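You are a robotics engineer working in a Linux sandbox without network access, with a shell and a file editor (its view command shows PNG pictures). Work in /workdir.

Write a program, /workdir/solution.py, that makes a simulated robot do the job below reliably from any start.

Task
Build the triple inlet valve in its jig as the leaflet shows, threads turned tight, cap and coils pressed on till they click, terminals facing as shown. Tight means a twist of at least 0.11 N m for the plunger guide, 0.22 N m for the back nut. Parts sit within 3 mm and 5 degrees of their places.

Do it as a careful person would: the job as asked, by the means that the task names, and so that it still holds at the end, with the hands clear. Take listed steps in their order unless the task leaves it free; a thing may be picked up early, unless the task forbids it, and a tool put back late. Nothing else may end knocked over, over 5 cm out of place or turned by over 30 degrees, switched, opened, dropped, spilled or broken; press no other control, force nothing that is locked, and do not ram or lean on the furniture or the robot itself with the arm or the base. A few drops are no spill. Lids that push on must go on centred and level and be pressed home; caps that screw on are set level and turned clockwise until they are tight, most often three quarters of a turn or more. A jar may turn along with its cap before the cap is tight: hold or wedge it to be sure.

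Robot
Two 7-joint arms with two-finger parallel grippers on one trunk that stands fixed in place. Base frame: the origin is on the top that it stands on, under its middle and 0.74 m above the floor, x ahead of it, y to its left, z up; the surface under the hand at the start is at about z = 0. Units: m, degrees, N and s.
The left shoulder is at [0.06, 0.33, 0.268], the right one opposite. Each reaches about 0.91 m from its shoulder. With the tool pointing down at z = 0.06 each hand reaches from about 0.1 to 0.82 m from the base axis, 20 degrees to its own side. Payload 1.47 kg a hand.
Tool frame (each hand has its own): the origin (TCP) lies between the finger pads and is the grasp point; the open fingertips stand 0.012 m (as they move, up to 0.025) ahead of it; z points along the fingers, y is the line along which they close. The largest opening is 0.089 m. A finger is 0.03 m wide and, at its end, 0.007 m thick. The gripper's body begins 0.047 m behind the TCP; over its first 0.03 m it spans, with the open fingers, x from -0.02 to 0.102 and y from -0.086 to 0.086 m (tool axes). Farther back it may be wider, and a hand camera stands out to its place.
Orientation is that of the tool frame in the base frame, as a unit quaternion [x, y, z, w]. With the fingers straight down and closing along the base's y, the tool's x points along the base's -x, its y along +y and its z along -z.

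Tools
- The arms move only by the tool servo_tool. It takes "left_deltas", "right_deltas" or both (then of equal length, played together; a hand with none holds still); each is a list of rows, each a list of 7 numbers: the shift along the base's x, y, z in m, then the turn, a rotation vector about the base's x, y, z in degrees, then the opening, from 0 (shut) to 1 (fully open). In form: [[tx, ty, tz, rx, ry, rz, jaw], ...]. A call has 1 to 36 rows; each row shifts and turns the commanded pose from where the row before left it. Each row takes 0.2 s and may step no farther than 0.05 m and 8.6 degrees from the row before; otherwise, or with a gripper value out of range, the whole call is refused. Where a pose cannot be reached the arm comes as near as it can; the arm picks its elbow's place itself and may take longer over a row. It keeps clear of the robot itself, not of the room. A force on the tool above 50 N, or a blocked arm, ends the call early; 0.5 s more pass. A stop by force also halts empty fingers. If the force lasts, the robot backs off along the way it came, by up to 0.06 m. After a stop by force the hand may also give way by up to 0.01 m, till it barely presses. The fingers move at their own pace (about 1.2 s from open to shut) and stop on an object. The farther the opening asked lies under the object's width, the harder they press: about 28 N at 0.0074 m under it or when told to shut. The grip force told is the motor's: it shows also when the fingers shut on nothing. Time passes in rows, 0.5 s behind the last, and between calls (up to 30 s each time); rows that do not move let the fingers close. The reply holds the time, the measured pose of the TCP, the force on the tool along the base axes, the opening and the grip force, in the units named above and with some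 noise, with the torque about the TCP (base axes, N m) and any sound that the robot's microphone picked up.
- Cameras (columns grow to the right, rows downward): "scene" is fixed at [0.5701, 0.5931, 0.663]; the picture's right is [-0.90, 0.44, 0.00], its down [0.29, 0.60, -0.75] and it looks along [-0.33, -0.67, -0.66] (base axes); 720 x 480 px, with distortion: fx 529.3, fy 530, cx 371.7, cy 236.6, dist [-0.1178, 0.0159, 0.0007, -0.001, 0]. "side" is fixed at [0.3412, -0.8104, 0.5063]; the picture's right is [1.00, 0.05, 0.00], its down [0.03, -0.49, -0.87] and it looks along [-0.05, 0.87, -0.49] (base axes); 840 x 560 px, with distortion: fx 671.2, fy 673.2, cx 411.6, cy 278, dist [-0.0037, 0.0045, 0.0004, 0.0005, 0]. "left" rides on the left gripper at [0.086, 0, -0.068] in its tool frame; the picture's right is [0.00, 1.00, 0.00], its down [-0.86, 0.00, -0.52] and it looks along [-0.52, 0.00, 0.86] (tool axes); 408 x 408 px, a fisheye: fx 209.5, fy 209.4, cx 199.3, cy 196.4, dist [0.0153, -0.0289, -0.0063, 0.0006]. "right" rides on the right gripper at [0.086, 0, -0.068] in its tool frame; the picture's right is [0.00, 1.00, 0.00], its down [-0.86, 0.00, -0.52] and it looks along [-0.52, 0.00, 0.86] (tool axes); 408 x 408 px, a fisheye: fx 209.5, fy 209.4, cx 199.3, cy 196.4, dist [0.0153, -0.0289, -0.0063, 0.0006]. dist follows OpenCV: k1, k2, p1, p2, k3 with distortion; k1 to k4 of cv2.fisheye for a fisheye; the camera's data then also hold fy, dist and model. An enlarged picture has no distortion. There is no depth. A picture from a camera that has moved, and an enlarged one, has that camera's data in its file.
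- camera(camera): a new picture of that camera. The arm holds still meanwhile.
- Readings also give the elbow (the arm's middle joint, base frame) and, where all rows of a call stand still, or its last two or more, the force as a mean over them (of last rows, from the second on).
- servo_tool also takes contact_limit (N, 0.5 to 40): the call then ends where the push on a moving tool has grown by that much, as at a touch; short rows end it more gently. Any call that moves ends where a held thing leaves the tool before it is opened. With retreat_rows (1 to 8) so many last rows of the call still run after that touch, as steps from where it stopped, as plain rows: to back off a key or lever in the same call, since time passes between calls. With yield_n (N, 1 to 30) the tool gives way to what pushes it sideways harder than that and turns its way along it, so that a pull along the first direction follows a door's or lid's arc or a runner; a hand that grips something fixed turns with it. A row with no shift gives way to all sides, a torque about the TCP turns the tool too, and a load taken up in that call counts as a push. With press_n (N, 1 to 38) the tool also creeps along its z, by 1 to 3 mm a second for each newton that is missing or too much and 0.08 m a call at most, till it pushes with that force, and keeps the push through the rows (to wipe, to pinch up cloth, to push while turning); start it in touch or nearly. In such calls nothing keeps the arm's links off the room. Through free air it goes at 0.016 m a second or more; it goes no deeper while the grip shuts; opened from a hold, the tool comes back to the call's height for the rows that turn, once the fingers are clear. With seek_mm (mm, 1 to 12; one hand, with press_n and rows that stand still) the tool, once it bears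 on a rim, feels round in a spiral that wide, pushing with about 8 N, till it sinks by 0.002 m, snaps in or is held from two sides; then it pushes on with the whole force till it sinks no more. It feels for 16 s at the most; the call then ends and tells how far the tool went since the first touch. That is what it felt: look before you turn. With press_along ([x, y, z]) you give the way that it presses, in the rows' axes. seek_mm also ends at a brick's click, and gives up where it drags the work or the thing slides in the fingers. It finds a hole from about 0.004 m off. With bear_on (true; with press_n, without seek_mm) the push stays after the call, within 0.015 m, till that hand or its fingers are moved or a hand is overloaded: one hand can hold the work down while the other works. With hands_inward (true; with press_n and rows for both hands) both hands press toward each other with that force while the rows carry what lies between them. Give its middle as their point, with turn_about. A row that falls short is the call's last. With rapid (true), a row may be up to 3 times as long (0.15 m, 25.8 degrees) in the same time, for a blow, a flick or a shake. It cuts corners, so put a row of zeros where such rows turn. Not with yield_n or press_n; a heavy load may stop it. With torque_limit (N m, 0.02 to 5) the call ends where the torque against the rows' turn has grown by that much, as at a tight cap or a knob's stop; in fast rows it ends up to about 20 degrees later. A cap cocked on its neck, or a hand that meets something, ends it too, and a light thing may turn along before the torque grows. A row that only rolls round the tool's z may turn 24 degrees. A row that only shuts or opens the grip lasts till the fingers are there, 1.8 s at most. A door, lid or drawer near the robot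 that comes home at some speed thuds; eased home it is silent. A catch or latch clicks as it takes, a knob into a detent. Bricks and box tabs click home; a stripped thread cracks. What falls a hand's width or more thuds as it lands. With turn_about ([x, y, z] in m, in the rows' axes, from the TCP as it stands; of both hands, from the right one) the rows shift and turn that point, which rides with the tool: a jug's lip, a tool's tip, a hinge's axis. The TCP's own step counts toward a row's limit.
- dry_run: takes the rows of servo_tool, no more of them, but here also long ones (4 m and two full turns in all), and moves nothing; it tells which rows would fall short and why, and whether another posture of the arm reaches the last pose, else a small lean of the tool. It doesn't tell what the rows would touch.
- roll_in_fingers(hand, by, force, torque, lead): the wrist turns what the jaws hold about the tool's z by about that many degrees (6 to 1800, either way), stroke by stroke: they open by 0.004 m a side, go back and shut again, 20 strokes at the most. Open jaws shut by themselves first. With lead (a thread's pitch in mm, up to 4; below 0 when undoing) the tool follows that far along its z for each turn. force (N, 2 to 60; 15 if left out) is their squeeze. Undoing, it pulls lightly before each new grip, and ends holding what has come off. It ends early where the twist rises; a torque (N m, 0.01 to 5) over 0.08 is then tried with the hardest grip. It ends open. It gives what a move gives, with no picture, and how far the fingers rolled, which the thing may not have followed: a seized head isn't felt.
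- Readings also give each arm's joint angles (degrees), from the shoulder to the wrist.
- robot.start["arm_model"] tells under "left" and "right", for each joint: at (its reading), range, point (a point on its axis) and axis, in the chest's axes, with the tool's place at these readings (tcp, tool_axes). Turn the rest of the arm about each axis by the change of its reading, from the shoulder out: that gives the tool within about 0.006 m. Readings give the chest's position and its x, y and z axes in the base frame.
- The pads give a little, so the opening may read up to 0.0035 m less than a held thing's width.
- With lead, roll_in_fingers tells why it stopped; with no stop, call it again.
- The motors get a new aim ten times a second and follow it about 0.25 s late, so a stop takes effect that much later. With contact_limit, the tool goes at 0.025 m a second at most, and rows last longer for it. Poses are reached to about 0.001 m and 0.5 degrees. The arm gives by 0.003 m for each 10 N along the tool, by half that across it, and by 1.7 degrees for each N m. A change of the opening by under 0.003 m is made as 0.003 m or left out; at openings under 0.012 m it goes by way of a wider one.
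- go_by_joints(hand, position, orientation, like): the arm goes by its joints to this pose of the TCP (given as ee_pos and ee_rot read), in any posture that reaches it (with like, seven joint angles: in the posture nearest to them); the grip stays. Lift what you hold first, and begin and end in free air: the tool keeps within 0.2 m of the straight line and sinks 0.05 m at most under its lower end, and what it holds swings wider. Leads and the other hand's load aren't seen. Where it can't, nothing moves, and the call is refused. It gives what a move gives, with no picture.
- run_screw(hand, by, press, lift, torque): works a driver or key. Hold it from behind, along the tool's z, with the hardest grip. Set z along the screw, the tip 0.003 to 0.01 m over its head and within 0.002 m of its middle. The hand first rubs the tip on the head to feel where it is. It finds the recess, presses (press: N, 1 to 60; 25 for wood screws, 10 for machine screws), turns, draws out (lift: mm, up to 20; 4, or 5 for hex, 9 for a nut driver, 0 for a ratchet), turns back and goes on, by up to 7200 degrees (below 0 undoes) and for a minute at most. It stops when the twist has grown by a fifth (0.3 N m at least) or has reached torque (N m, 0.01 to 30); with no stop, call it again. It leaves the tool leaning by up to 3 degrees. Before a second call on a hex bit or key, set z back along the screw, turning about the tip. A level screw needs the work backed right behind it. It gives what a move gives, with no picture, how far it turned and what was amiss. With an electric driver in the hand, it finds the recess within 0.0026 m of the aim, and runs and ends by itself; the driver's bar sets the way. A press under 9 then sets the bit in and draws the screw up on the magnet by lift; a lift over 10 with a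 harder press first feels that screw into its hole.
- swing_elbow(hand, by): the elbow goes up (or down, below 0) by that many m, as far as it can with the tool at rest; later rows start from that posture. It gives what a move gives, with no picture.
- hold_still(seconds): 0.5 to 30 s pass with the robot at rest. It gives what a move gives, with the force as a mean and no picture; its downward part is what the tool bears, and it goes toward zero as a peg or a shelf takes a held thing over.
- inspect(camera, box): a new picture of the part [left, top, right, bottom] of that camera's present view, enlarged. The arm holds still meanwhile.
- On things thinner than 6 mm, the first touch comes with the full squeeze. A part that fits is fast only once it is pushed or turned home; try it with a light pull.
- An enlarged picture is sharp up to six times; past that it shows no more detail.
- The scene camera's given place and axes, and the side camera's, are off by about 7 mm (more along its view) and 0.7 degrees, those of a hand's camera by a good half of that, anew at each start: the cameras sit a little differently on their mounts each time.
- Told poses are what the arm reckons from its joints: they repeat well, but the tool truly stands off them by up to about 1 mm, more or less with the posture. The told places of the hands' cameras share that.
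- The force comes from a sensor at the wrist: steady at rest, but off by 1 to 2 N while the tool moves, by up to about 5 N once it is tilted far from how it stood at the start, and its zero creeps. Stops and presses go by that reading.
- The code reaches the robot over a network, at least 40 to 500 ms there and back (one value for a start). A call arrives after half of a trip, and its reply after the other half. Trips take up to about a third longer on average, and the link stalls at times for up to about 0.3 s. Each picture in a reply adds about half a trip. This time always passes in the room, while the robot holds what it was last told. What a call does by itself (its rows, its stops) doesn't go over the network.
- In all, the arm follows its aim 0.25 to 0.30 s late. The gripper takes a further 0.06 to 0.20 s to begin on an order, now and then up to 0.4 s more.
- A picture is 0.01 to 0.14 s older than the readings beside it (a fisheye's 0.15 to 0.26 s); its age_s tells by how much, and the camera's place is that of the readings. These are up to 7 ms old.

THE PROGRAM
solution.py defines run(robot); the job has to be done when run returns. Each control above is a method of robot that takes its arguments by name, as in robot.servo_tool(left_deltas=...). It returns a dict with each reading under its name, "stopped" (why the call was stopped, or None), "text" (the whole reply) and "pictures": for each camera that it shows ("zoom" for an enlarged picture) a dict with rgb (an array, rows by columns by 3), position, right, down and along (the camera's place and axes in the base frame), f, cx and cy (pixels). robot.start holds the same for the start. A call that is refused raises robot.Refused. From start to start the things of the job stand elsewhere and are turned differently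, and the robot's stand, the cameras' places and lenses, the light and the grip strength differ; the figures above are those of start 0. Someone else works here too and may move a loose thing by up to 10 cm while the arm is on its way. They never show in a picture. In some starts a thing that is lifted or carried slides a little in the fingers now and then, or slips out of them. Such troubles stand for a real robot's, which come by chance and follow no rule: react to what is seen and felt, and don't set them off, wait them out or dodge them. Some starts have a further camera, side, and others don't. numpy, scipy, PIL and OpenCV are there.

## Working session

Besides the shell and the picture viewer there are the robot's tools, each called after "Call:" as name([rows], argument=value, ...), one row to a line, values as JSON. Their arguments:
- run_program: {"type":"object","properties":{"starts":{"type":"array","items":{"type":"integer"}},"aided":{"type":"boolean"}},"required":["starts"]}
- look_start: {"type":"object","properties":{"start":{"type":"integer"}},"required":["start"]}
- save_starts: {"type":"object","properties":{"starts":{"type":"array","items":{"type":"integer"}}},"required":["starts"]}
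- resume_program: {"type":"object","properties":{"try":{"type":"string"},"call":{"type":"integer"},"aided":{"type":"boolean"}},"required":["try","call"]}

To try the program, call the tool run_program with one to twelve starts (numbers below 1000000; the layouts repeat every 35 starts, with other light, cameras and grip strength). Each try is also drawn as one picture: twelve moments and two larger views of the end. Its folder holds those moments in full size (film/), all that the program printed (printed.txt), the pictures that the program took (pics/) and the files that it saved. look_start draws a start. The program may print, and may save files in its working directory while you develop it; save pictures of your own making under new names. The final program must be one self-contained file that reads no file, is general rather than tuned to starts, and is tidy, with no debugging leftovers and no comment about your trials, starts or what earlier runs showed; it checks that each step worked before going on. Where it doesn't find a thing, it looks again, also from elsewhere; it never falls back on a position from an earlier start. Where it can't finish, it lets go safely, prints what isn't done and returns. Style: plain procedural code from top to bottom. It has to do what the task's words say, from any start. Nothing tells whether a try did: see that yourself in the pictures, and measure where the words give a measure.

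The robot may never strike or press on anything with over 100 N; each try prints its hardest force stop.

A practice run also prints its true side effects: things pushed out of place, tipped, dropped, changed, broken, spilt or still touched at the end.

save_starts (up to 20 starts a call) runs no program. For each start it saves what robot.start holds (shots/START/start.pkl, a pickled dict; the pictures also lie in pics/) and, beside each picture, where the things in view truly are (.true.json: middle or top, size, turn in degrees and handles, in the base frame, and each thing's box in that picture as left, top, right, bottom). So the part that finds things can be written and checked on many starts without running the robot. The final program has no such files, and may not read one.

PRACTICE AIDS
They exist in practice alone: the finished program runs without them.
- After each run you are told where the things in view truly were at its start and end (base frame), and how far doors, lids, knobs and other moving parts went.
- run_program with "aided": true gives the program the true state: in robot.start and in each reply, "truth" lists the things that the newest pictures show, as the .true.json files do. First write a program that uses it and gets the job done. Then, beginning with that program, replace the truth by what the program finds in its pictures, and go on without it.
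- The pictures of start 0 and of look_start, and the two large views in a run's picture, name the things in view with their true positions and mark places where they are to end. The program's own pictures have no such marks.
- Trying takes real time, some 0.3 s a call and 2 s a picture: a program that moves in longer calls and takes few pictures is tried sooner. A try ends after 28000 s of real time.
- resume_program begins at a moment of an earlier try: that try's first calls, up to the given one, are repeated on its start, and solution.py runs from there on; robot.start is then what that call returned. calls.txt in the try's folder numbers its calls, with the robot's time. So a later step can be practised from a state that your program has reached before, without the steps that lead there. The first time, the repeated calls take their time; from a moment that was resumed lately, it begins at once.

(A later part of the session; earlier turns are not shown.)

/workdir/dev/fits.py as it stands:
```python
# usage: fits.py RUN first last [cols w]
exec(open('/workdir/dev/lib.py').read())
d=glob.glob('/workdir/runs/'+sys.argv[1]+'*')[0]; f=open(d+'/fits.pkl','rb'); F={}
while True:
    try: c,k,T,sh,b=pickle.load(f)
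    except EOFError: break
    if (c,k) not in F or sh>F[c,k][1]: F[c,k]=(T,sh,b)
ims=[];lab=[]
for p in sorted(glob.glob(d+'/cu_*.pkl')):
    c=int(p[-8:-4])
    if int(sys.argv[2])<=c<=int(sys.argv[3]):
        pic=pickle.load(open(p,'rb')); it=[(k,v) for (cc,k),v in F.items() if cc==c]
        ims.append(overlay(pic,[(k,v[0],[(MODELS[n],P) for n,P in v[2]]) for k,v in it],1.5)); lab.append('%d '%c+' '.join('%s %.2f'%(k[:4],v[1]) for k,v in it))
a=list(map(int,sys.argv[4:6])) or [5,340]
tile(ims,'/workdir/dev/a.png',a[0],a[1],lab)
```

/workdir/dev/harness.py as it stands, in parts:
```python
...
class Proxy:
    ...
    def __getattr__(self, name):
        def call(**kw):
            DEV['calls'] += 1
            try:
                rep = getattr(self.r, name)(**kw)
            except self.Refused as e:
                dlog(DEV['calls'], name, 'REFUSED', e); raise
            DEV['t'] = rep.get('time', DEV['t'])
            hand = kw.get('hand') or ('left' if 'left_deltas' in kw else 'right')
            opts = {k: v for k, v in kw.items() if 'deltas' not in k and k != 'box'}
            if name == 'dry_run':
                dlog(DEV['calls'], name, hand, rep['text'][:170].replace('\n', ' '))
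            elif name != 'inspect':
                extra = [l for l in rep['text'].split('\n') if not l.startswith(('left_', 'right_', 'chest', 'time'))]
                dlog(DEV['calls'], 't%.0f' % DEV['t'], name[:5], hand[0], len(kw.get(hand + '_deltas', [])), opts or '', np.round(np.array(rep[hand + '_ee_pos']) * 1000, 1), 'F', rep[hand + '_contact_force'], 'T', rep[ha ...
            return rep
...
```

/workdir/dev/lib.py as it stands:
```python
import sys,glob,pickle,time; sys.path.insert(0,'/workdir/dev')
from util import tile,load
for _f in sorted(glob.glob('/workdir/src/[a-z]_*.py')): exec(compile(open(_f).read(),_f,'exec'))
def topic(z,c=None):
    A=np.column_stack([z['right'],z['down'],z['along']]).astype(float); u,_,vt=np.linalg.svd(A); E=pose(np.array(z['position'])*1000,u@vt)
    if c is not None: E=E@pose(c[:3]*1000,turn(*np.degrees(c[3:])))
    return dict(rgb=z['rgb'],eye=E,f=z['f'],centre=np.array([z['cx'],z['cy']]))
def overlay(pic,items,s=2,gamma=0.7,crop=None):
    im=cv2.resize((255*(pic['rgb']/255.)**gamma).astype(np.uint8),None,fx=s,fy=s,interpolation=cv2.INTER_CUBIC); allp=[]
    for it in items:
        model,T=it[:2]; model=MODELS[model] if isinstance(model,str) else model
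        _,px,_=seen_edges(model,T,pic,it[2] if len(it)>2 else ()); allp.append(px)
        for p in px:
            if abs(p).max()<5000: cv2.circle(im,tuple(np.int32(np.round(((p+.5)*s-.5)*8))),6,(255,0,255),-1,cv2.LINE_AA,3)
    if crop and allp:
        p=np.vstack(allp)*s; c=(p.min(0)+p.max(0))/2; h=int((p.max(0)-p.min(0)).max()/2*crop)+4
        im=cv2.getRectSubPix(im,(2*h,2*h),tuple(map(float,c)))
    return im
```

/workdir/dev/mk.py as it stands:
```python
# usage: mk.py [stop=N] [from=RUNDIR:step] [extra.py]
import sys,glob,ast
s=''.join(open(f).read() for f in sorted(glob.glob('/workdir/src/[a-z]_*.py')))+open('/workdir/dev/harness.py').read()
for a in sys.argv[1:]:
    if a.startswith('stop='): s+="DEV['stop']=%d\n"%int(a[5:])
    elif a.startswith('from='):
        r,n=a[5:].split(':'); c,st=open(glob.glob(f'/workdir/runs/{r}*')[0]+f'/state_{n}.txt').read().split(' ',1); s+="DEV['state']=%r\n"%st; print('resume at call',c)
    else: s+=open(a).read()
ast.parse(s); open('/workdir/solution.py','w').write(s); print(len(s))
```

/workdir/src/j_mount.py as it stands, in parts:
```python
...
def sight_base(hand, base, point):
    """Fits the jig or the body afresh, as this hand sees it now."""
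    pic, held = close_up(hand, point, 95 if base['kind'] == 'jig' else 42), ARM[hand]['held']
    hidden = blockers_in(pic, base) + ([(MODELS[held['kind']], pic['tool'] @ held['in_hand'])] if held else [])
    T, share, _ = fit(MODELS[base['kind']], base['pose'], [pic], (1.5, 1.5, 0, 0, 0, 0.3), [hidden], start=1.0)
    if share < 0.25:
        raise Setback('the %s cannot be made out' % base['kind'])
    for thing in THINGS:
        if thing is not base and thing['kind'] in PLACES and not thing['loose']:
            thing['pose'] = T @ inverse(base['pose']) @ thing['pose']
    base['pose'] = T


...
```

```bash
cd /workdir; grep -n "^survey" runs/014_start0/log.txt; sed -n '/=== step 0/,$p' runs/014_start0/log.txt | cut -c1-260; head -30 runs/014_start0/log.txt | cut -c1-200; tail -3 runs/014_start0/calls.txt; python3 dev/fits.py 014 195 300
```

```text
86:survey 95 [('jig', 0.75, [376.0, -51.0]), ('body', 0.71, [226.0, 8.0]), ('stand', 0.76, [279.0, 169.0]), ('bracket', 0.78, [329.0, -311.0]), ('coil', 0.66, [91.0, -48.0]), ('coil', 0.7, [424.0, -207.0]), ('cap', 0.8, [125.0, -252.0]), ('limiter', 0.7, [435.0, -277.0]), ('nut', 0.82, [249.0, -314.0]), ('guide', 0.67, [272.0, 283.0]), ('guide', 0.7, [396.0, 259.0]), ('guide', 0.67, [106.0, 233.0]), ('filter', 0.79, [296.0, -185.0]), ('diaphragm', 0.79, [184.0, 129.0]), ('diaphragm', 0.77, [336.0, 122.0]), ('diaphragm', 0.78, [436.0, 105.0]), ('plunger', 0.68, [166.0, 179.0]), ('plunger', 0.6, [393.0, 150.0]), ('plunger', 0.66, [330.0, -216.0])]
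=== step 0 ('body', (0, 0)) call 198 cpu 43
199 t296 servo l 36  [333.3 480.3 301.9] F [0.0, -0.2, -0.3] T [0.03, 0.02, 0.0] w88.7 g0 j7 -20 left joints allow a turn about the tool's z of: [200.0, -220.0]
200 t299 servo l 7  [257.2 529.5 329.4] F [0.1, 0.1, -0.3] T [-0.02, 0.03, 0.0] w88.7 g0 j7 -3 left joints allow a turn about the tool's z of: [220.0, -190.0]
201 dry_run right every row is in reach
202 dry_run right every row is in reach
203 t301 servo r 2  [ 258.5 -528.   329.2] F [0.0, 0.1, 0.4] T [0.0, 0.02, 0.0] w54.7 g0 j7 -37 right joints allow a turn about the tool's z of: [300.0, -220.0]
204 t309 servo r 36  [229.8 -10.2 126.1] F [-0.1, -0.3, 0.3] T [0.04, -0.01, 0.01] w54.7 g0 j7 46 right joints allow a turn about the tool's z of: [150.0, -240.0]
205 t311 servo r 6  [198.2  10.2 109.2] F [-0.1, -0.1, 0.6] T [0.01, 0.0, 0.01] w54.7 g0 j7 51 right joints allow a turn about the tool's z of: [150.0, -240.0]
   fit 206 body share 0.67 moved [ 0.68 -0.57 -0.74] [ 0.  -0.  -0.1] [253.9   5.6   0.7]
   fit 206 coil share 0.62 moved [ 1.41 -0.41  0.04] [-0.   0.   0.4] [ 84.3 -48.1   0. ]
   fit 206 diaphragm share 0.71 moved [ 0.32  0.46 -0.01] [0. 0. 0.] [183.1 130.7   0. ]
207 t313 servo r 2  [198.3  10.3 109.2] F [0.0, -0.2, 0.5] T [0.02, 0.02, 0.01] w44.1 g0 j7 51 right joints allow a turn about the tool's z of: [150.0, -240.0]
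208 t314 servo r 3  [199.1  10.5  78.1] F [-0.2, -0.5, 0.5] T [0.08, -0.02, 0.01] w44.1 g0 j7 54 right joints allow a turn about the tool's z of: [150.0, -240.0]
209 t317 servo r 7 {'contact_limit': 5} [198.3  10.   52.5] F [-0.1, -0.2, 0.2] T [0.02, -0.01, 0.02] w44.1 g0 j7 57 right joints allow a turn about the tool's z of: [150.0, -240.0]
210 t318 servo r 2  [198.8  10.9  52.4] F [-0.1, -0.1, 0.3] T [0.01, 0.0, 0.02] w30.0 g23 j7 57 right joints allow a turn about the tool's z of: [150.0, -240.0]
   fit 211 body share 0.57 moved [0.55 0.23 0.  ] [-0.   0.  -0.3] [253.7   6.3   0.3]
212 t320 servo r 4  [198.6  10.5 108.3] F [0.2, 0.1, -0.5] T [-0.01, 0.06, 0.01] w30.0 g24 j7 52 right joints allow a turn about the tool's z of: [150.0, -240.0]
213 t327 servo r 29  [409.6 -51.5 115. ] F [0.2, 0.0, -0.3] T [0.01, 0.0, 0.0] w30.0 g24 j7 -134 right joints allow a turn about the tool's z of: [310.0, -70.0]
   fit 214 body share 0.61 moved [ 0.25 -0.02 -0.52] [-0.  -0.2  0. ] [353.6 -51.1  63.4]
   fit 215 jig share 0.78 moved [-0.01  0.33  0.  ] [-0.   0.  -0.2] [353.7 -50.4   0. ]
216 t329 servo r 4  [409.5 -50.1  93.6] F [0.0, -0.1, -0.2] T [0.02, -0.02, 0.02] w30.0 g24 j7 -132 right joints allow a turn about the tool's z of: [310.0, -70.0]
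217 t331 servo r 4  [410.3 -51.3  85.4] F [-0.3, 0.2, -0.3] T [-0.02, -0.06, 0.01] w30.0 g24 j7 -130 right joints allow a turn about the tool's z of: [310.0, -70.0]
218 t334 servo r 11 {'contact_limit': 4} [409.5 -50.2  60. ] F [-0.6, -0.1, 0.9] T [0.03, -0.05, 0.01] w30.0 g24 j7 -126 right joints allow a turn about the tool's z of: [320.0, -70.0] stopped in row 11 (right hand): the force on the tool changed by as much as
219 t335 servo r 2  [409.6 -50.2  59.9] F [-0.1, -0.2, 0.3] T [0.04, 0.0, 0.0] w35.2 g0 j7 -126 right joints allow a turn about the tool's z of: [320.0, -70.0]
220 t337 servo r 4  [409.3 -49.9 115.1] F [0.1, -0.5, 0.2] T [0.08, 0.01, 0.0] w35.2 g0 j7 -135 right joints allow a turn about the tool's z of: [310.0, -70.0]
221 t339 servo r 2  [409.3 -50.  115.1] F [-0.3, 0.1, 0.3] T [-0.01, -0.04, -0.01] w70.5 g0 j7 -135 right joints allow a turn about the tool's z of: [310.0, -70.0]
222 t341 servo r 7  [381.5 -49.4 119.4] F [-0.1, -0.1, 0.7] T [0.02, 0.0, 0.01] w70.5 g0 j7 -137 right joints allow a turn about the tool's z of: [310.0, -80.0]
   fit 223 body share 0.65 moved [-0.1   0.32 -0.75] [-0.  0. -0.] [353.8 -50.1   8.8]
224 t344 servo r 10  [414.8 -48.5 111.5] F [0.0, -0.1, 0.4] T [0.03, -0.04, -0.01] w70.5 g0 j7 -139 right joints allow a turn about the tool's z of: [330.0, -70.0]
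   fit 225 body share 0.64 moved [-0.03  0.55 -0.49] [ 0. -0. -0.] [353.9 -49.9   8.4]
=== step 1 ('bracket', (55.0, 0)) call 225 cpu 43
226 dry_run right every row is in reach
227 dry_run right every row is in reach
228 t346 servo r 2  [414.8 -48.5 111.5] F [0.0, -0.3, 0.5] T [0.05, -0.05, -0.01] w61.2 g0 j7 -139 right joints allow a turn about the tool's z of: [330.0, -70.0]
229 t351 servo r 20  [ 329.2 -310.7   80.8] F [-0.1, 0.1, 0.7] T [0.0, -0.01, -0.01] w61.2 g0 j7 -79 right joints allow a turn about the tool's z of: [270.0, -160.0]
   fit 230 bracket share 0.73 moved [ 0.39  0.91 -0.36] [-0.   0.   0.1] [ 328.3 -310.2    0.4]
231 t353 servo r 2  [ 329.2 -310.7   80.7] F [-0.2, -0.4, 0.5] T [0.06, -0.03, -0.01] w50.3 g0 j7 -79 right joints allow a turn about the tool's z of: [270.0, -160.0]
232 t354 servo r 2  [ 328.6 -310.1   52.5] F [-0.2, -0.3, 0.5] T [0.04, -0.03, 0.01] w50.3 g0 j7 -78 right joints allow a turn about the tool's z of: [140.0, -160.0]
233 t357 servo r 7 {'contact_limit': 5} [ 327.6 -310.4   26.6] F [0.2, 0.0, 0.7] T [0.01, 0.04, 0.01] w50.3 g0 j7 -76 right joints allow a turn about the tool's z of: [110.0, -110.0]
234 t358 servo r 2  [ 327.7 -310.4   26.7] F [0.4, 0.0, 0.6] T [0.0, -0.02, 0.02] w35.9 g23 j7 -76 right joints allow a turn about the tool's z of: [110.0, -110.0]
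   fit 235 bracket share 0.61 moved [0.   0.39 0.  ] [ 0.   0.  -0.2] [ 3.273e+02 -3.099e+02  1.000e-01]
236 t360 servo r 4  [ 327.8 -310.    81.5] F [-0.1, -0.4, 0.0] T [0.06, -0.02, 0.01] w35.9 g23 j7 -79 right joints allow a turn about the tool's z of: [240.0, -160.0]
237 t365 servo r 19  [408.  -51.3 123.7] F [0.0, -0.4, -0.1] T [0.07, 0.02, 0.01] w35.9 g23 j7 -40 right joints allow a turn about the tool's z of: [220.0, -160.0]
   fit 238 bracket share 0.71 moved [ 0.12  0.01 -0.34] [-0.  -0.5 -0. ] [407.9 -50.9  97.6]
   fit 239 body share 0.45 moved [-0.05  0.08  0.  ] [ 0.  -0.   0.1] [353.8 -50.4   8. ]
240 t367 servo r 4  [408.2 -50.5 101.1] F [-0.1, -0.2, -0.2] T [0.05, -0.02, 0.02] w35.9 g23 j7 -36 right joints allow a turn about the tool's z of: [220.0, -170.0]
241 t369 servo r 4  [408.2 -50.8  91.6] F [-0.3, 0.0, 0.0] T [0.01, -0.04, 0.01] w35.9 g22 j7 -34 right joints allow a turn about the tool's z of: [220.0, -170.0]
242 t372 servo r 9 {'contact_limit': 4} [408.4 -50.6  71.5] F [-0.2, -0.2, 0.9] T [0.04, 0.02, 0.02] w35.9 g23 j7 -31 right joints allow a turn about the tool's z of: [220.0, -170.0] stopped in row 9 (right hand): the force on the tool changed by as much as wa
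243 t373 servo r 2  [408.4 -50.7  71.5] F [-0.2, -0.3, 0.7] T [0.04, -0.01, 0.02] w42.4 g0 j7 -31 right joints allow a turn about the tool's z of: [220.0, -170.0]
244 t374 servo r 4  [408.7 -51.1 126.2] F [0.1, -0.1, 0.3] T [0.01, 0.01, 0.01] w42.4 g0 j7 -41 right joints allow a turn about the tool's z of: [220.0, -160.0]
245 t376 servo r 2  [408.6 -50.8 126.1] F [-0.1, 0.0, 0.3] T [0.01, -0.01, 0.01] w70.5 g0 j7 -41 right joints allow a turn about the tool's z of: [220.0, -160.0]
246 t378 servo r 4  [410.  -50.4 130.3] F [-0.3, -0.1, 0.3] T [0.02, -0.05, 0.01] w70.5 g0 j7 -42 right joints allow a turn about the tool's z of: [220.0, -160.0]
   fit 247 bracket share 0.75 moved [ 0.69 -0.55 -1.07] [ 0. -0. -0.] [408.2 -49.6  46.1]
248 t381 servo r 12  [410.2 -85.2 122. ] F [-0.4, 0.0, 0.2] T [-0.02, -0.03, -0.02] w70.5 g0 j7 -101 right joints allow a turn about the tool's z of: [290.0, -70.0]
   fit 249 bracket share 0.79 moved [ 0.58 -0.77 -0.85] [ 0.  0. -0.] [408.  -50.1  46. ]
=== step 2 ('nut', (55.0, 0)) call 249 cpu 44
1 t1 servo l 1  [383.   78.8 330.1] F [0.1, -0.3, 0.1] T [0.04, 0.01, 0.0] w88.7 g0 j7 -142 left joints allow a turn about the tool's z of: [30.0, -360.0]
2 t2 servo r 2  [ 410.6 -213.2  330.7] F [0.2, -0.2, 0.0] T [0.02, 0.02, 0.0] w88.7 g0 j7 -139 right joints allow a turn about the tool's z of: [340.0, -80.0]
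3 t8 servo r 25  [ 258.  -528.   329.8] F [0.1, 0.0, -0.1] T [0.01, 0.02, -0.01] w88.7 g0 j7 -18 right joints allow a turn about the tool's z of: [300.0, -220.0]
4 t9 servo l 2  [383.1  78.7 330.1] F [0.1, -0.3, 0.0] T [0.04, 0.02, 0.0] w88.7 g0 j7 -142 left joints allow a turn about the tool's z of: [30.0, -360.0]
5 dry_run left every row is in reach
6 t13 servo l 11  [322.5 194.  329.6] F [-0.3, 0.0, -0.1] T [0.01, -0.05, 0.0] w88.7 g0 j7 -112 left joints allow a turn about the tool's z of: [150.0, -360.0]
12 dry_run left every row is in reach
13 t19 servo l 11  [317.3 268.5 330.4] F [-0.3, -0.2, 0.1] T [0.03, -0.06, 0.0] w88.7 g0 j7 -77 left joints allow a turn about the tool's z of: [190.0, -350.0]
19 dry_run left every row is in reach
20 t25 servo l 17  [235.8  54.8 330.4] F [-0.3, -0.4, 0.1] T [0.05, -0.04, 0.0] w88.7 g0 j7 -23 left joints allow a turn about the tool's z of: [170.0, -210.0]
26 dry_run left every row is in reach
27 t34 servo l 28  [242.1 419.  330.7] F [0.0, -0.1, 0.1] T [0.02, -0.01, 0.0] w88.7 g0 j7 -17 left joints allow a turn about the tool's z of: [270.0, -310.0]
33 dry_run left every row is in reach
34 t41 servo l 18  [382.5 221.  330. ] F [-0.3, -0.1, -0.1] T [0.01, -0.04, 0.0] w88.7 g0 j7 69 left joints allow a turn about the tool's z of: [270.0, -160.0]
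40 dry_run left every row is in reach
41 t48 servo l 21  [112.8  63.2 330.1] F [0.1, -0.3, 0.2] T [0.05, 0.01, -0.01] w88.7 g0 j7 20 left joints allow a turn about the tool's z of: [290.0, -190.0]
47 dry_run left every row is in reach
48 t57 servo l 30  [309.1 452.6 330. ] F [-0.2, -0.4, 0.1] T [0.05, -0.03, -0.01] w88.7 g0 j7 -60 left joints allow a turn about the tool's z of: [190.0, -340.0]
54 dry_run left every row is in reach
55 t63 servo l 15  [505.3 351.2 330.5] F [-0.2, -0.1, -0.1] T [0.01, -0.03, 0.0] w88.7 g0 j7 -90 left joints allow a turn about the tool's z of: [80.0, -260.0]
61 dry_run left every row is in reach
62 t70 servo l 18  [469.6  91.  330.6] F [-0.3, -0.1, 0.0] T [0.01, -0.05, 0.0] w88.7 g0 j7 -119 left joints allow a turn about the tool's z of: [50.0, -290.0]
68 t80 servo l 34  [257.5 527.5 330.1] F [-0.1, -0.3, -0.1] T [0.04, -0.03, 0.0] w88.7 g0 j7 -30 left joints allow a turn about the tool's z of: [220.0, -300.0]
69 t81 servo r 2  [ 258.3 -527.9  329.8] F [0.0, 0.0, 0.0] T [0.01, 0.0, -0.01] w88.7 g0 j7 -18 right joints allow a turn about the tool's z of: [300.0, -220.0]
70 dry_run right every row is in reach
71 t86 servo r 16  [ 396.8 -366.8  330.1] F [-0.3, -0.3, 0.0] T [0.05, -0.07, 0.01] w88.7 g0 j7 -39 right joints allow a turn about the tool's z of: [300.0, -200.0]
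77 dry_run right every row is in reach
78 t92 servo r 16  [ 610.9 -303.8  330. ] F [-0.2, -0.2, 0.0] T [0.04, -0.02, 0.01] w88.7 g0 j7 -70 right joints allow a turn about the tool's z of: [270.0, -110.0]
84 dry_run right every row is in reach
85 t101 servo r 31  [ 223.5 -556.5  330.1] F [-0.1, -0.3, 0.0] T [0.05, 0.0, 0.01] w88.7 g0 j7 -12 right joints allow a turn about the tool's z of: [290.0, -230.0]
247 377.9 s inspect
248 381.2 s servo_tool
249 381.5 s inspect
```

View /workdir/dev/a.png

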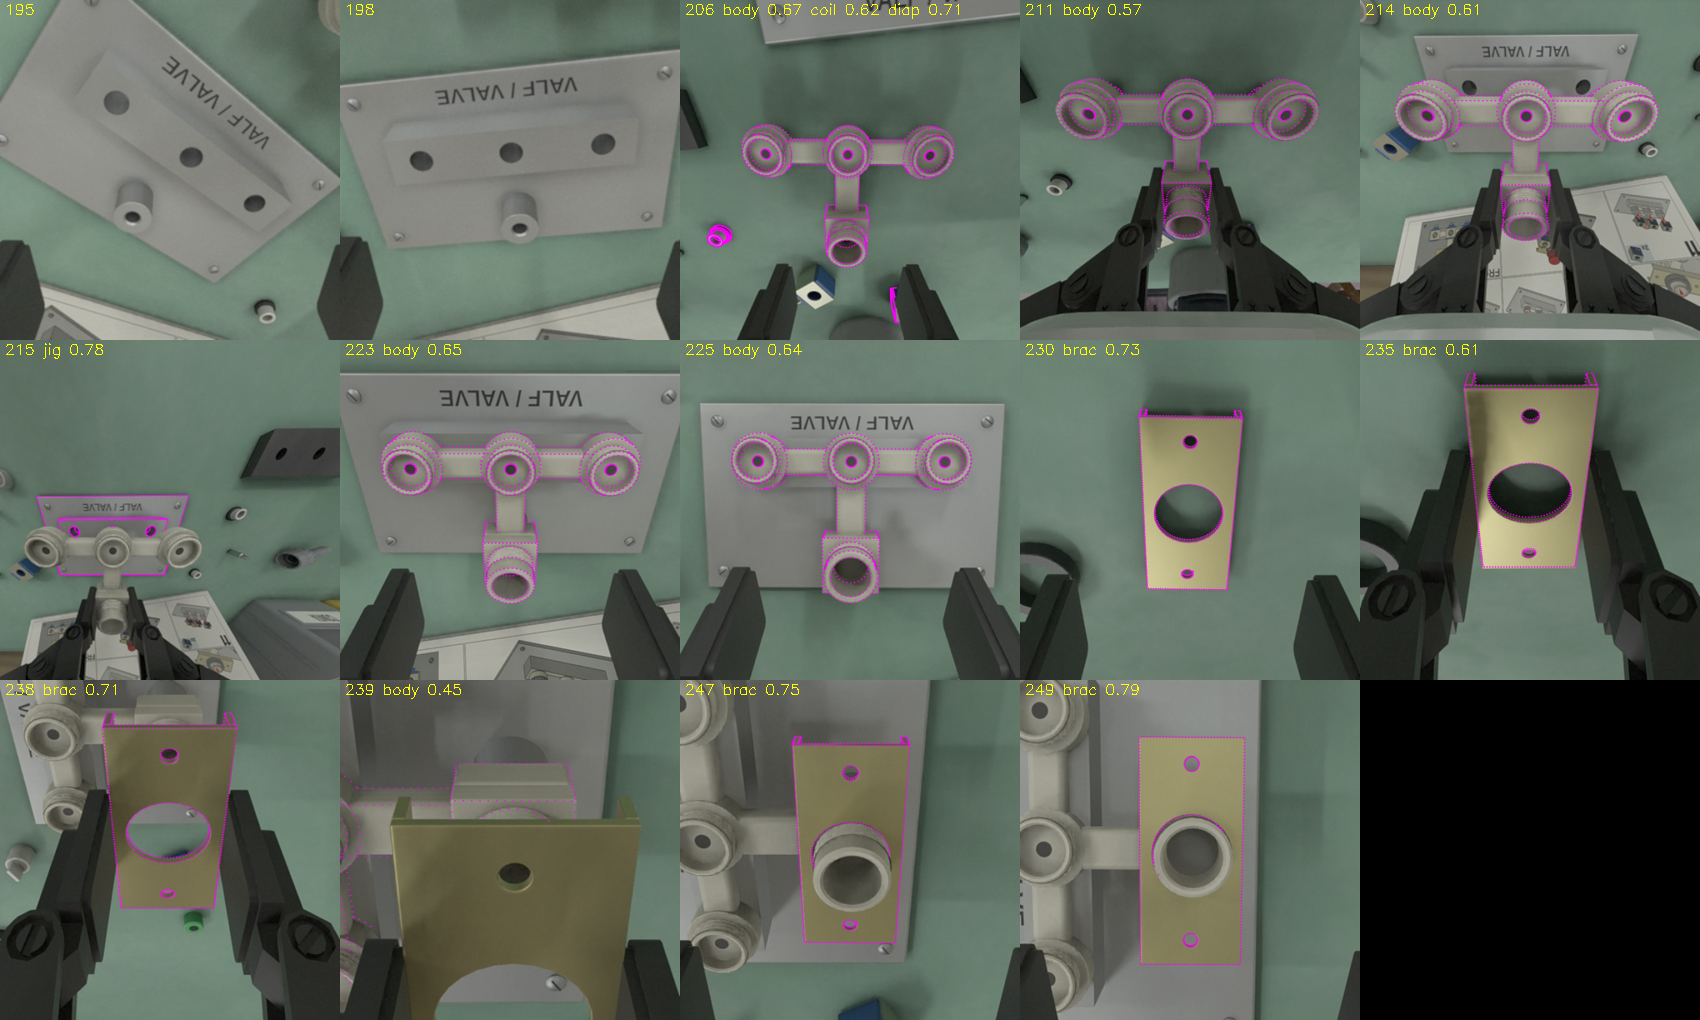

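```bash
cd /workdir; sed -i "s/not l.startswith(('left_', 'right_', 'chest', 'time'))/not l.startswith(('left_', 'right_', 'chest', 'time', 'left joints', 'right joints'))/" dev/harness.py; sed -i "s/95 if base\['kind'\] == 'jig' else 42/95 if base['kind'] == 'jig' else 55/" src/j_mount.py; python3 dev/mk.py stop=6 from=014:2
```

```text
resume at call 249
174583
```

Call:
resume_program(try="014_start0", call=249, aided=true)

```text
start 0: the program ran to its end; ended at 713 s after 154 calls; force stops 0; side effects: none; picture: runs/015_start0/film.png
truly, at the start (base frame, m): triple valve body middle [0.227, 0.007, 0.031], turned 85.0 degrees; valve diaphragm middle [0.184, 0.13, 0.007], turned 35.0 degrees; valve plunger middle [0.166, 0.18, 0.015], turned 13.0 degrees; valve diaphragm middle [0.337, 0.123, 0.007], turned 153.0 degrees; valve plunger middle [0.395, 0.151, 0.015], turned 31.0 degrees; valve diaphragm middle [0.437, 0.106, 0.007], turned 100.0 degrees; valve plunger middle [0.33, -0.216, 0.015], turned -111.0 degrees; valve bracket middle [0.329, -0.311, 0.005], turned 62.0 degrees; flow limiter middle [0.436, -0.276, 0.006], turned -42.0 degrees; basket filter middle [0.297, -0.185, 0.012], turned -65.0 degrees; plunger guide middle [0.273, 0.284, 0.015], turned -157.0 degrees; valve coil middle [0.424, -0.207, 0.013], turned 31.0 degrees; plunger guide middle [0.107, 0.234, 0.015], turned -2.0 degrees; valve coil middle [0.117, 0.053, 0.013], turned -148.0 degrees; plunger guide middle [0.397, 0.26, 0.015], turned 114.0 degrees; valve coil middle [0.092, -0.048, 0.013], turned 93.0 degrees
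truly, at the end (base frame, m): triple valve body middle [0.383, -0.05, 0.039], turned -90.0 degrees; valve diaphragm middle [0.184, 0.13, 0.007], turned 35.0 degrees; valve plunger middle [0.166, 0.18, 0.015], turned 13.0 degrees; valve diaphragm middle [0.337, 0.123, 0.007], turned 153.0 degrees; valve plunger middle [0.395, 0.151, 0.015], turned 31.0 degrees; valve diaphragm middle [0.437, 0.106, 0.007], turned 100.0 degrees; valve plunger middle [0.33, -0.216, 0.015], turned -111.0 degrees; valve bracket middle [0.41, -0.05, 0.05], turned 90.0 degrees; flow limiter middle [0.41, -0.05, 0.05], turned 6.0 degrees; basket filter middle [0.41, -0.05, 0.067], turned -77.0 degrees; plunger guide middle [0.273, 0.284, 0.015], turned -157.0 degrees; valve coil middle [0.424, -0.207, 0.013], turned 31.0 degrees; plunger guide middle [0.107, 0.234, 0.015], turned -2.0 degrees; valve coil middle [0.117, 0.053, 0.013], turned -148.0 degrees; plunger guide middle [0.397, 0.26, 0.015], turned 114.0 degrees; valve coil middle [0.092, -0.048, 0.013], turned 93.0 degrees
nut left touch True 61.2 [1.  0.  0.7]
  seek 52.4
  roll 49.8 time: 482.7
left_ee_pos: [0.4114, -0.049, 0.0833]
left_ee_rot: [0.384, 0.923, 0.0, -0.011]
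left_contact_force: [0.3, 0.1, 0.0]
left_mean force: [0.26, -0.21, 0.02]
left_torque: [-0.02, 0.07, -0.01]
left_gripper_width: 0.0543
left_gripper_force: 0.0
left_joint angles: [-8.8, 39.9, 63.3, 112.7, -42.6,
  roll 49.3 time: 521.0
left_ee_pos: [0.4109, -0.051, 0.0828]
left_ee_rot: [-0.045, 0.999, 0.006, -0.009]
left_contact_force: [0.2, -0.2, 0.1]
left_mean force: [0.35, 0.08, 0.17]
left_torque: [0.01, 0.06, -0.01]
left_gripper_width: 0.0547
left_gripper_force: 0.0
left_joint angles: [2.1, 30.7, 49.4, 113.7, -29.6
limiter right touch False 57.4 [0.6 0.  0.5]
filter right touch False 55.8 [ 1.  -1.   0.4]
cap right touch True 61.5 [ 1.  -0.1  0.7]
  seek 57.6
  press 55.1
```

```bash
cd /workdir; grep -E "===|roll_|press_n|contact_limit': 4|REFUSED|fit.* body|fall" runs/015_start0/log.txt | cut -c1-520; python3 dev/fits.py 015 250 500 7 245
```

```text
=== step 2 ('nut', (55.0, 0)) call 249 cpu 1
250 dry_run right right hand would fall short: row 17 (row 17: the arm would meet the robot's body; short by 0.021 m and 0.0 degrees; another posture of the arm reaches the last pose)
251 dry_run right right hand would fall short: row 17 (row 17: the arm would meet the robot's body; short by 0.021 m and 0.0 degrees; another posture of the arm reaches the last pose)
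252 dry_run right right hand would fall short: row 17 (row 17: the arm would meet the robot's body; short by 0.022 m and 0.0 degrees; another posture of the arm reaches the last pose)
253 dry_run right right hand would fall short: row 17 (row 17: the arm would meet the robot's body; short by 0.021 m and 0.0 degrees; another posture of the arm reaches the last pose)
254 dry_run right right hand would fall short: row 18 (row 18: the arm would meet the robot's body; short by 0.022 m and 0.0 degrees; another posture of the arm reaches the last pose)
255 dry_run right right hand would fall short: row 17 (row 17: the arm would meet the robot's body; short by 0.021 m and 0.0 degrees; another posture of the arm reaches the last pose)
256 dry_run right right hand would fall short: row 20 (row 20: the arm would meet the robot's body; short by 0.021 m and 0.0 degrees; another posture of the arm reaches the last pose)
257 dry_run right right hand would fall short: row 17 (row 17: the arm would meet the robot's body; short by 0.019 m and 0.0 degrees; another posture of the arm reaches the last pose)
258 dry_run right right hand would fall short: row 22 (row 22: the arm would meet the robot's body; short by 0.022 m and 0.0 degrees; another posture of the arm reaches the last pose)
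259 dry_run right right hand would fall short: row 17 (row 17: the arm would meet the robot's body; short by 0.019 m and 0.0 degrees; another posture of the arm reaches the last pose)
260 dry_run right right hand would fall short: row 24 (row 24: the arm would meet the robot's body; short by 0.021 m and 0.0 degrees; another posture of the arm reaches the last pose)
261 dry_run right right hand would fall short: row 17 (row 17: the arm would meet the robot's body; short by 0.019 m and 0.0 degrees; another posture of the arm reaches the last pose)
262 dry_run right right hand would fall short: row 26 (row 26: the arm would meet the robot's body; short by 0.022 m and 0.0 degrees; another posture of the arm reaches the last pose)
263 dry_run right right hand would fall short: row 17 (row 17: the arm would meet the robot's body; short by 0.019 m and 0.0 degrees; another posture of the arm reaches the last pose)
   fit 280 body share 0.47 moved [0.16 1.07 0.01] [ 0.  -0.   0.3] [353.1 -51.2   8. ]
283 t431 servo l 8 {'contact_limit': 4} [409.2 -51.6  94.8] F [1.0, 0.0, 0.7] T [0.01, 0.0, -0.02] w36.9 g23 j7 28 stopped in row 4 (left hand): the force on the tool changed by as much as was asked; the commanded pose now lies on the row's line, as far along as the tool got
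284 t438 servo l 3 {'press_n': 10, 'seek_mm': 3} [412.4 -52.5  86. ] F [1.2, -0.6, 0.4] T [-0.04, -0.06, 0.02] w36.5 g27 j7 27 the left tool went since the first touch: [0.0024, -0.0012, 0.0002] stopped in row 3 (left hand): it sank and bears again, or is held from two sides; the commanded pose is now the measured one
285 t483 roll_ l 0 {'hand': 'left', 'by': 720, 'force': 25, 'torque': 0.3, 'lead': 2} [411.4 -49.   83.3] F [0.3, 0.1, 0.0] T [-0.02, 0.07, -0.01] w54.3 g0 j7 -150 fingers rolled: 720.0 strokes: 5
286 t521 roll_ l 0 {'hand': 'left', 'by': 720, 'force': 25, 'torque': 0.3, 'lead': 2} [410.9 -51.   82.8] F [0.2, -0.2, 0.1] T [0.01, 0.06, -0.01] w54.7 g0 j7 -107 fingers rolled: 320.0 strokes: 4 stopped: the twist at the wrist rose to the torque asked for
=== step 3 ('limiter', (55.0, 0)) call 293 cpu 2
   fit 309 body share 0.45 moved [ 1.25 -0.41  0.  ] [ 0.   0.  -0.2] [353.7 -50.1   8. ]
312 t569 servo r 4 {'contact_limit': 4} [408.9 -48.7  95.4] F [0.6, 0.0, 0.5] T [0.0, 0.07, 0.03] w18.1 g22 j7 -33 
=== step 4 ('filter', (55.0, 0)) call 319 cpu 3
   fit 333 body share 0.52 moved [ 0.49 -0.71 -0.  ] [ 0.   0.  -0.3] [353.7 -49.4   8. ]
336 t603 servo r 5 {'contact_limit': 4} [408.5 -48.8  96.5] F [1.0, -1.0, 0.4] T [0.01, -0.01, -0.01] w18.1 g21 j7 -23 
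=== step 5 ('cap', (55.0, 0)) call 343 cpu 3
345 dry_run left left hand would fall short: row 25, 26, 27, 28, 29, 30 (row 25: the arm would meet the other arm; short by 0.006 m and 0.0 degrees; no clear posture reaches the last pose
346 dry_run left left hand would fall short: row 25, 26, 27, 28, 29, 30 (row 25: the arm would meet the other arm; short by 0.02 m and 1.0 degrees; no clear posture reaches the last pose 
347 dry_run left left hand would fall short: row 26, 27, 28, 29, 30 (row 26: the arm would meet the other arm; short by 0.019 m and 1.0 degrees; no clear posture reaches the last pose fro
348 dry_run left left hand would fall short: row 25, 26, 27, 28, 29, 30 (row 25: the arm would meet the other arm; short by 0.015 m and 1.0 degrees; no clear posture reaches the last pose
349 dry_run left left hand would fall short: row 25, 26, 27, 28, 29, 30 (row 25: the arm would meet the other arm; short by 0.008 m and 0.0 degrees; no clear posture reaches the last pose
350 dry_run left left hand would fall short: row 25, 26, 27, 28, 29, 30 (row 25: the arm would meet the other arm; short by 0.006 m and 0.0 degrees; no clear posture reaches the last pose
351 dry_run left left hand would fall short: row 25, 26, 27, 28, 29, 30 (row 25: the arm would meet the other arm; short by 0.005 m and 0.0 degrees; no clear posture reaches the last pose
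352 dry_run left left hand would fall short: row 26, 27, 28, 29, 30 (row 26: the arm would meet the other arm; short by 0.021 m and 0.0 degrees; no clear posture reaches the last pose fro
353 dry_run left left hand would fall short: row 22, 23, 24, 25, 26, 27, 28, 29, 30 (row 22: the arm would meet the other arm; short by 0.019 m and 1.0 degrees; no clear posture reaches t
354 dry_run left left hand would fall short: row 25, 26, 27, 28, 29, 30 (row 25: the arm would meet the other arm; short by 0.004 m and 0.0 degrees; no clear posture reaches the last pose
355 dry_run left left hand would fall short: row 26, 27, 28 (row 26: the arm would meet the other arm; short by 0.005 m and 0.0 degrees; no clear posture reaches the last pose from here; 
356 dry_run left left hand would fall short: row 26, 27, 28, 29, 30 (row 26: the arm would meet the other arm; short by 0.013 m and 1.0 degrees; no clear posture reaches the last pose fro
357 dry_run left left hand would fall short: row 25, 26, 27, 28, 29, 30 (row 25: the arm would meet the other arm; short by 0.015 m and 1.0 degrees; no clear posture reaches the last pose
   fit 391 body share 0.47 moved [-0.1  -0.07  0.  ] [-0.  -0.  -0.3] [353.6 -49.6   8. ]
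394 t698 servo r 6 {'contact_limit': 4} [408.6 -49.   99.7] F [1.0, -0.1, 0.7] T [0.04, 0.02, 0.0] w30.8 g28 j7 -52 stopped in row 4 (right hand): the force on the tool changed by as much as was asked; the commanded pose now lies on the row's line, as far along as the tool got
395 t700 servo r 3 {'press_n': 10, 'seek_mm': 3} [409.3 -49.1  95.8] F [0.8, 0.0, 1.1] T [0.02, 0.06, 0.01] w30.8 g27 j7 -53 the right tool went since the first touch: [-0.0002, -0.0004, -0.0008] heard: snap stopped in row 3 (right hand): it sank and bears again, or is held from two sides; the commanded pose is now the measured one
396 t703 servo r 12 {'press_n': 25} [411.2 -47.4  93.3] F [-6.7, -3.8, 24.5] T [-0.07, 0.24, -0.03] w30.4 g28 j7 -53 
=== step 6 ('diaphragm', (0, -50.0)) call 403 cpu 6
```

View /workdir/dev/a.png

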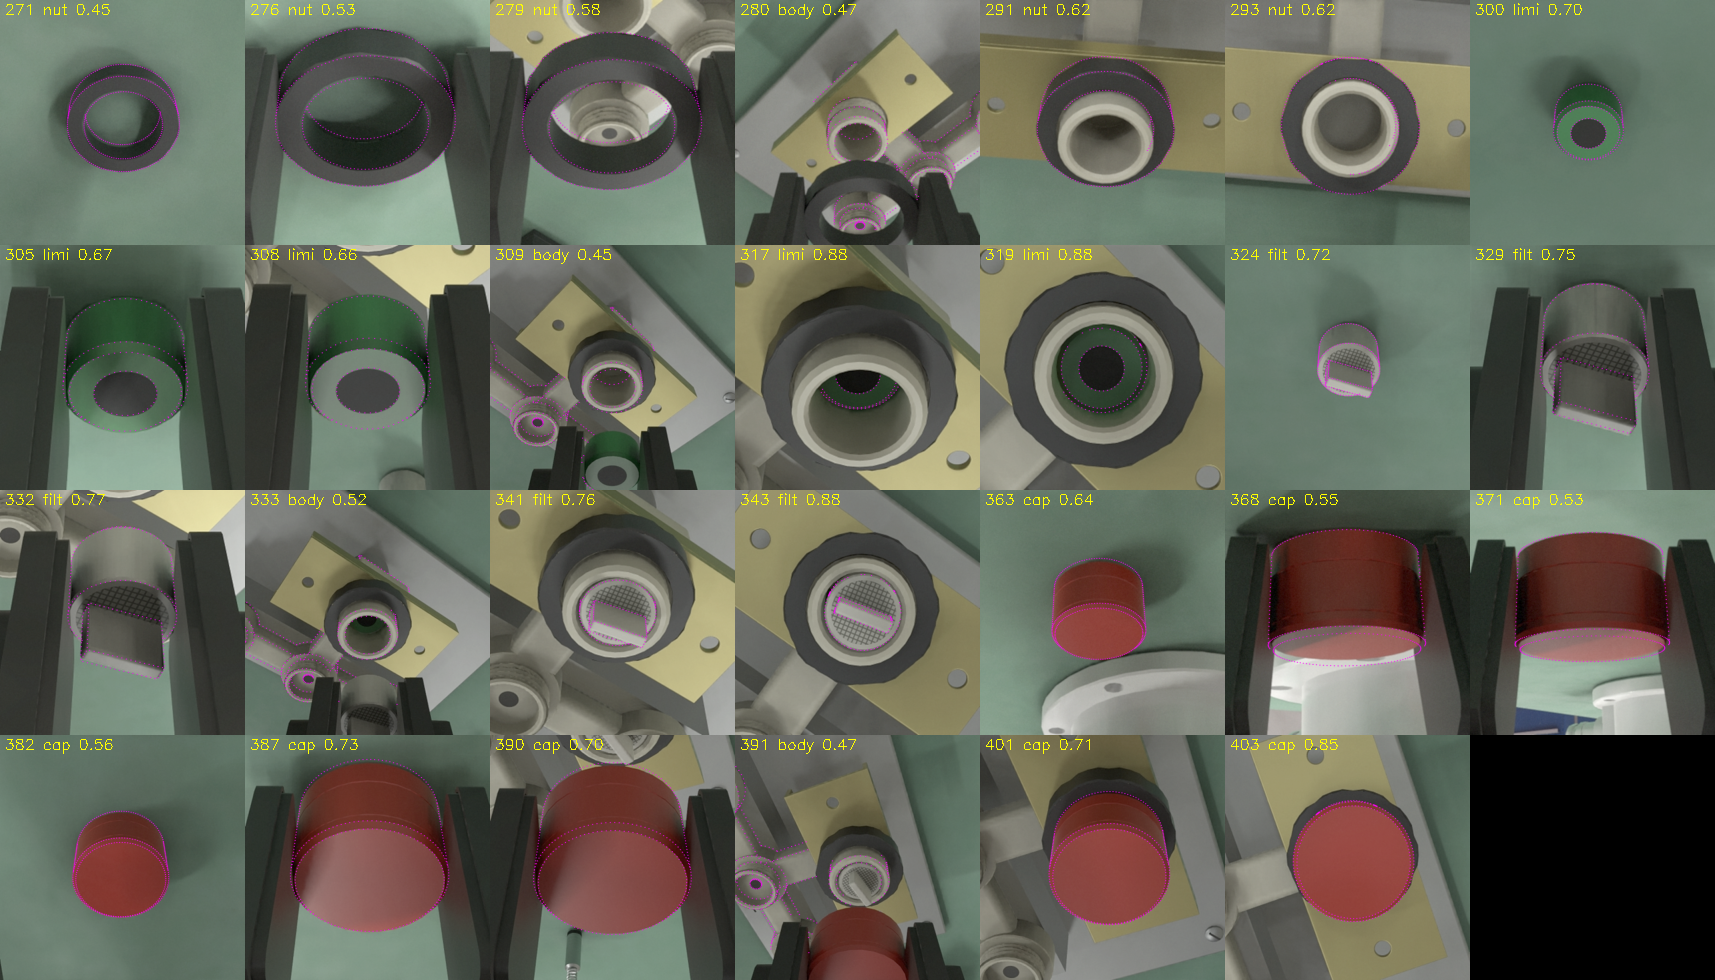

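```bash
cd /workdir; grep -E "fit (27[169]|29[13]|31[79]|34[13]|40[13])|^28[1-3]|^39[2-4]" runs/015_start0/log.txt | cut -c1-150; python3 dev/fits.py 015 276 280 3 570; cp dev/a.png dev/b.png; python3 dev/fits.py 015 390 391 3 570; python3 -c "
import cv2,numpy as np
cv2.imwrite('/workdir/dev/a.png',np.vstack([cv2.imread('/workdir/dev/b.png'),cv2.imread('/workdir/dev/a.png')]))"
```

```text
   fit 271 nut share 0.45 moved [ 0.28  0.1  -0.73] [0. 0. 0.] [ 247.7 -314.4    1.1]
   fit 276 nut share 0.53 moved [ 1.08 -0.27 -0.  ] [-0. -0. -0.] [ 246.1 -314.3    1.4]
   fit 279 nut share 0.58 moved [ 0.12  0.01 -0.12] [-0.  -0.1  0. ] [406.7 -50.1 104.7]
281 t428 servo l 4  [407.2 -50.5 107.1] F [0.1, 0.0, 0.1] T [0.0, 0.05, -0.01] w36.9 g23 j7 27 
282 t429 servo l 4  [407.7 -51.3  98.2] F [0.2, 0.0, 0.1] T [-0.01, 0.06, -0.01] w36.9 g23 j7 27 
283 t431 servo l 8 {'contact_limit': 4} [409.2 -51.6  94.8] F [1.0, 0.0, 0.7] T [0.01, 0.0, -0.02] w36.9 g23 j7 28 stopped in row 4 (left hand): the f
   fit 291 nut share 0.62 moved [ 0.49  1.02 -1.91] [ 0. -0. -0.] [407.5 -50.3  55.9]
   fit 293 nut share 0.62 moved [ 1.    1.22 -2.49] [ 0.  0. -0.] [408.1 -50.1  56.7]
   fit 317 limiter share 0.88 moved [ 0.35 -0.84  1.61] [ 0.  0. -0.] [408.4 -49.2  44.4]
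   fit 319 limiter share 0.88 moved [ 0.78 -0.88 -0.45] [ 0. -0. -0.] [408.5 -49.1  46.8]
   fit 341 filter share 0.76 moved [-0.14  0.23  1.77] [ 0. -0.  0.] [408.7 -49.3  55.2]
   fit 343 filter share 0.88 moved [-0.9   0.21  2.46] [-0. -0.  0.] [409.  -49.1  54.4]
392 t695 servo r 4  [407.6 -49.5 111.6] F [-0.2, -0.1, 0.4] T [0.02, -0.02, 0.01] w30.8 g28 j7 -50 
393 t696 servo r 4  [408.4 -49.7 102.7] F [0.0, -0.1, 0.4] T [0.02, 0.01, 0.01] w30.8 g27 j7 -51 
394 t698 servo r 6 {'contact_limit': 4} [408.6 -49.   99.7] F [1.0, -0.1, 0.7] T [0.04, 0.02, 0.0] w30.8 g28 j7 -52 stopped in row 4 (right hand): the
   fit 401 cap share 0.71 moved [ 1.96  0.97 -3.9 ] [-0.  0. -0.] [410.2 -47.4  66.9]
   fit 403 cap share 0.85 moved [ 2.27  0.94 -2.95] [ 0.  0. -0.] [409.7 -48.5  66.7]
```

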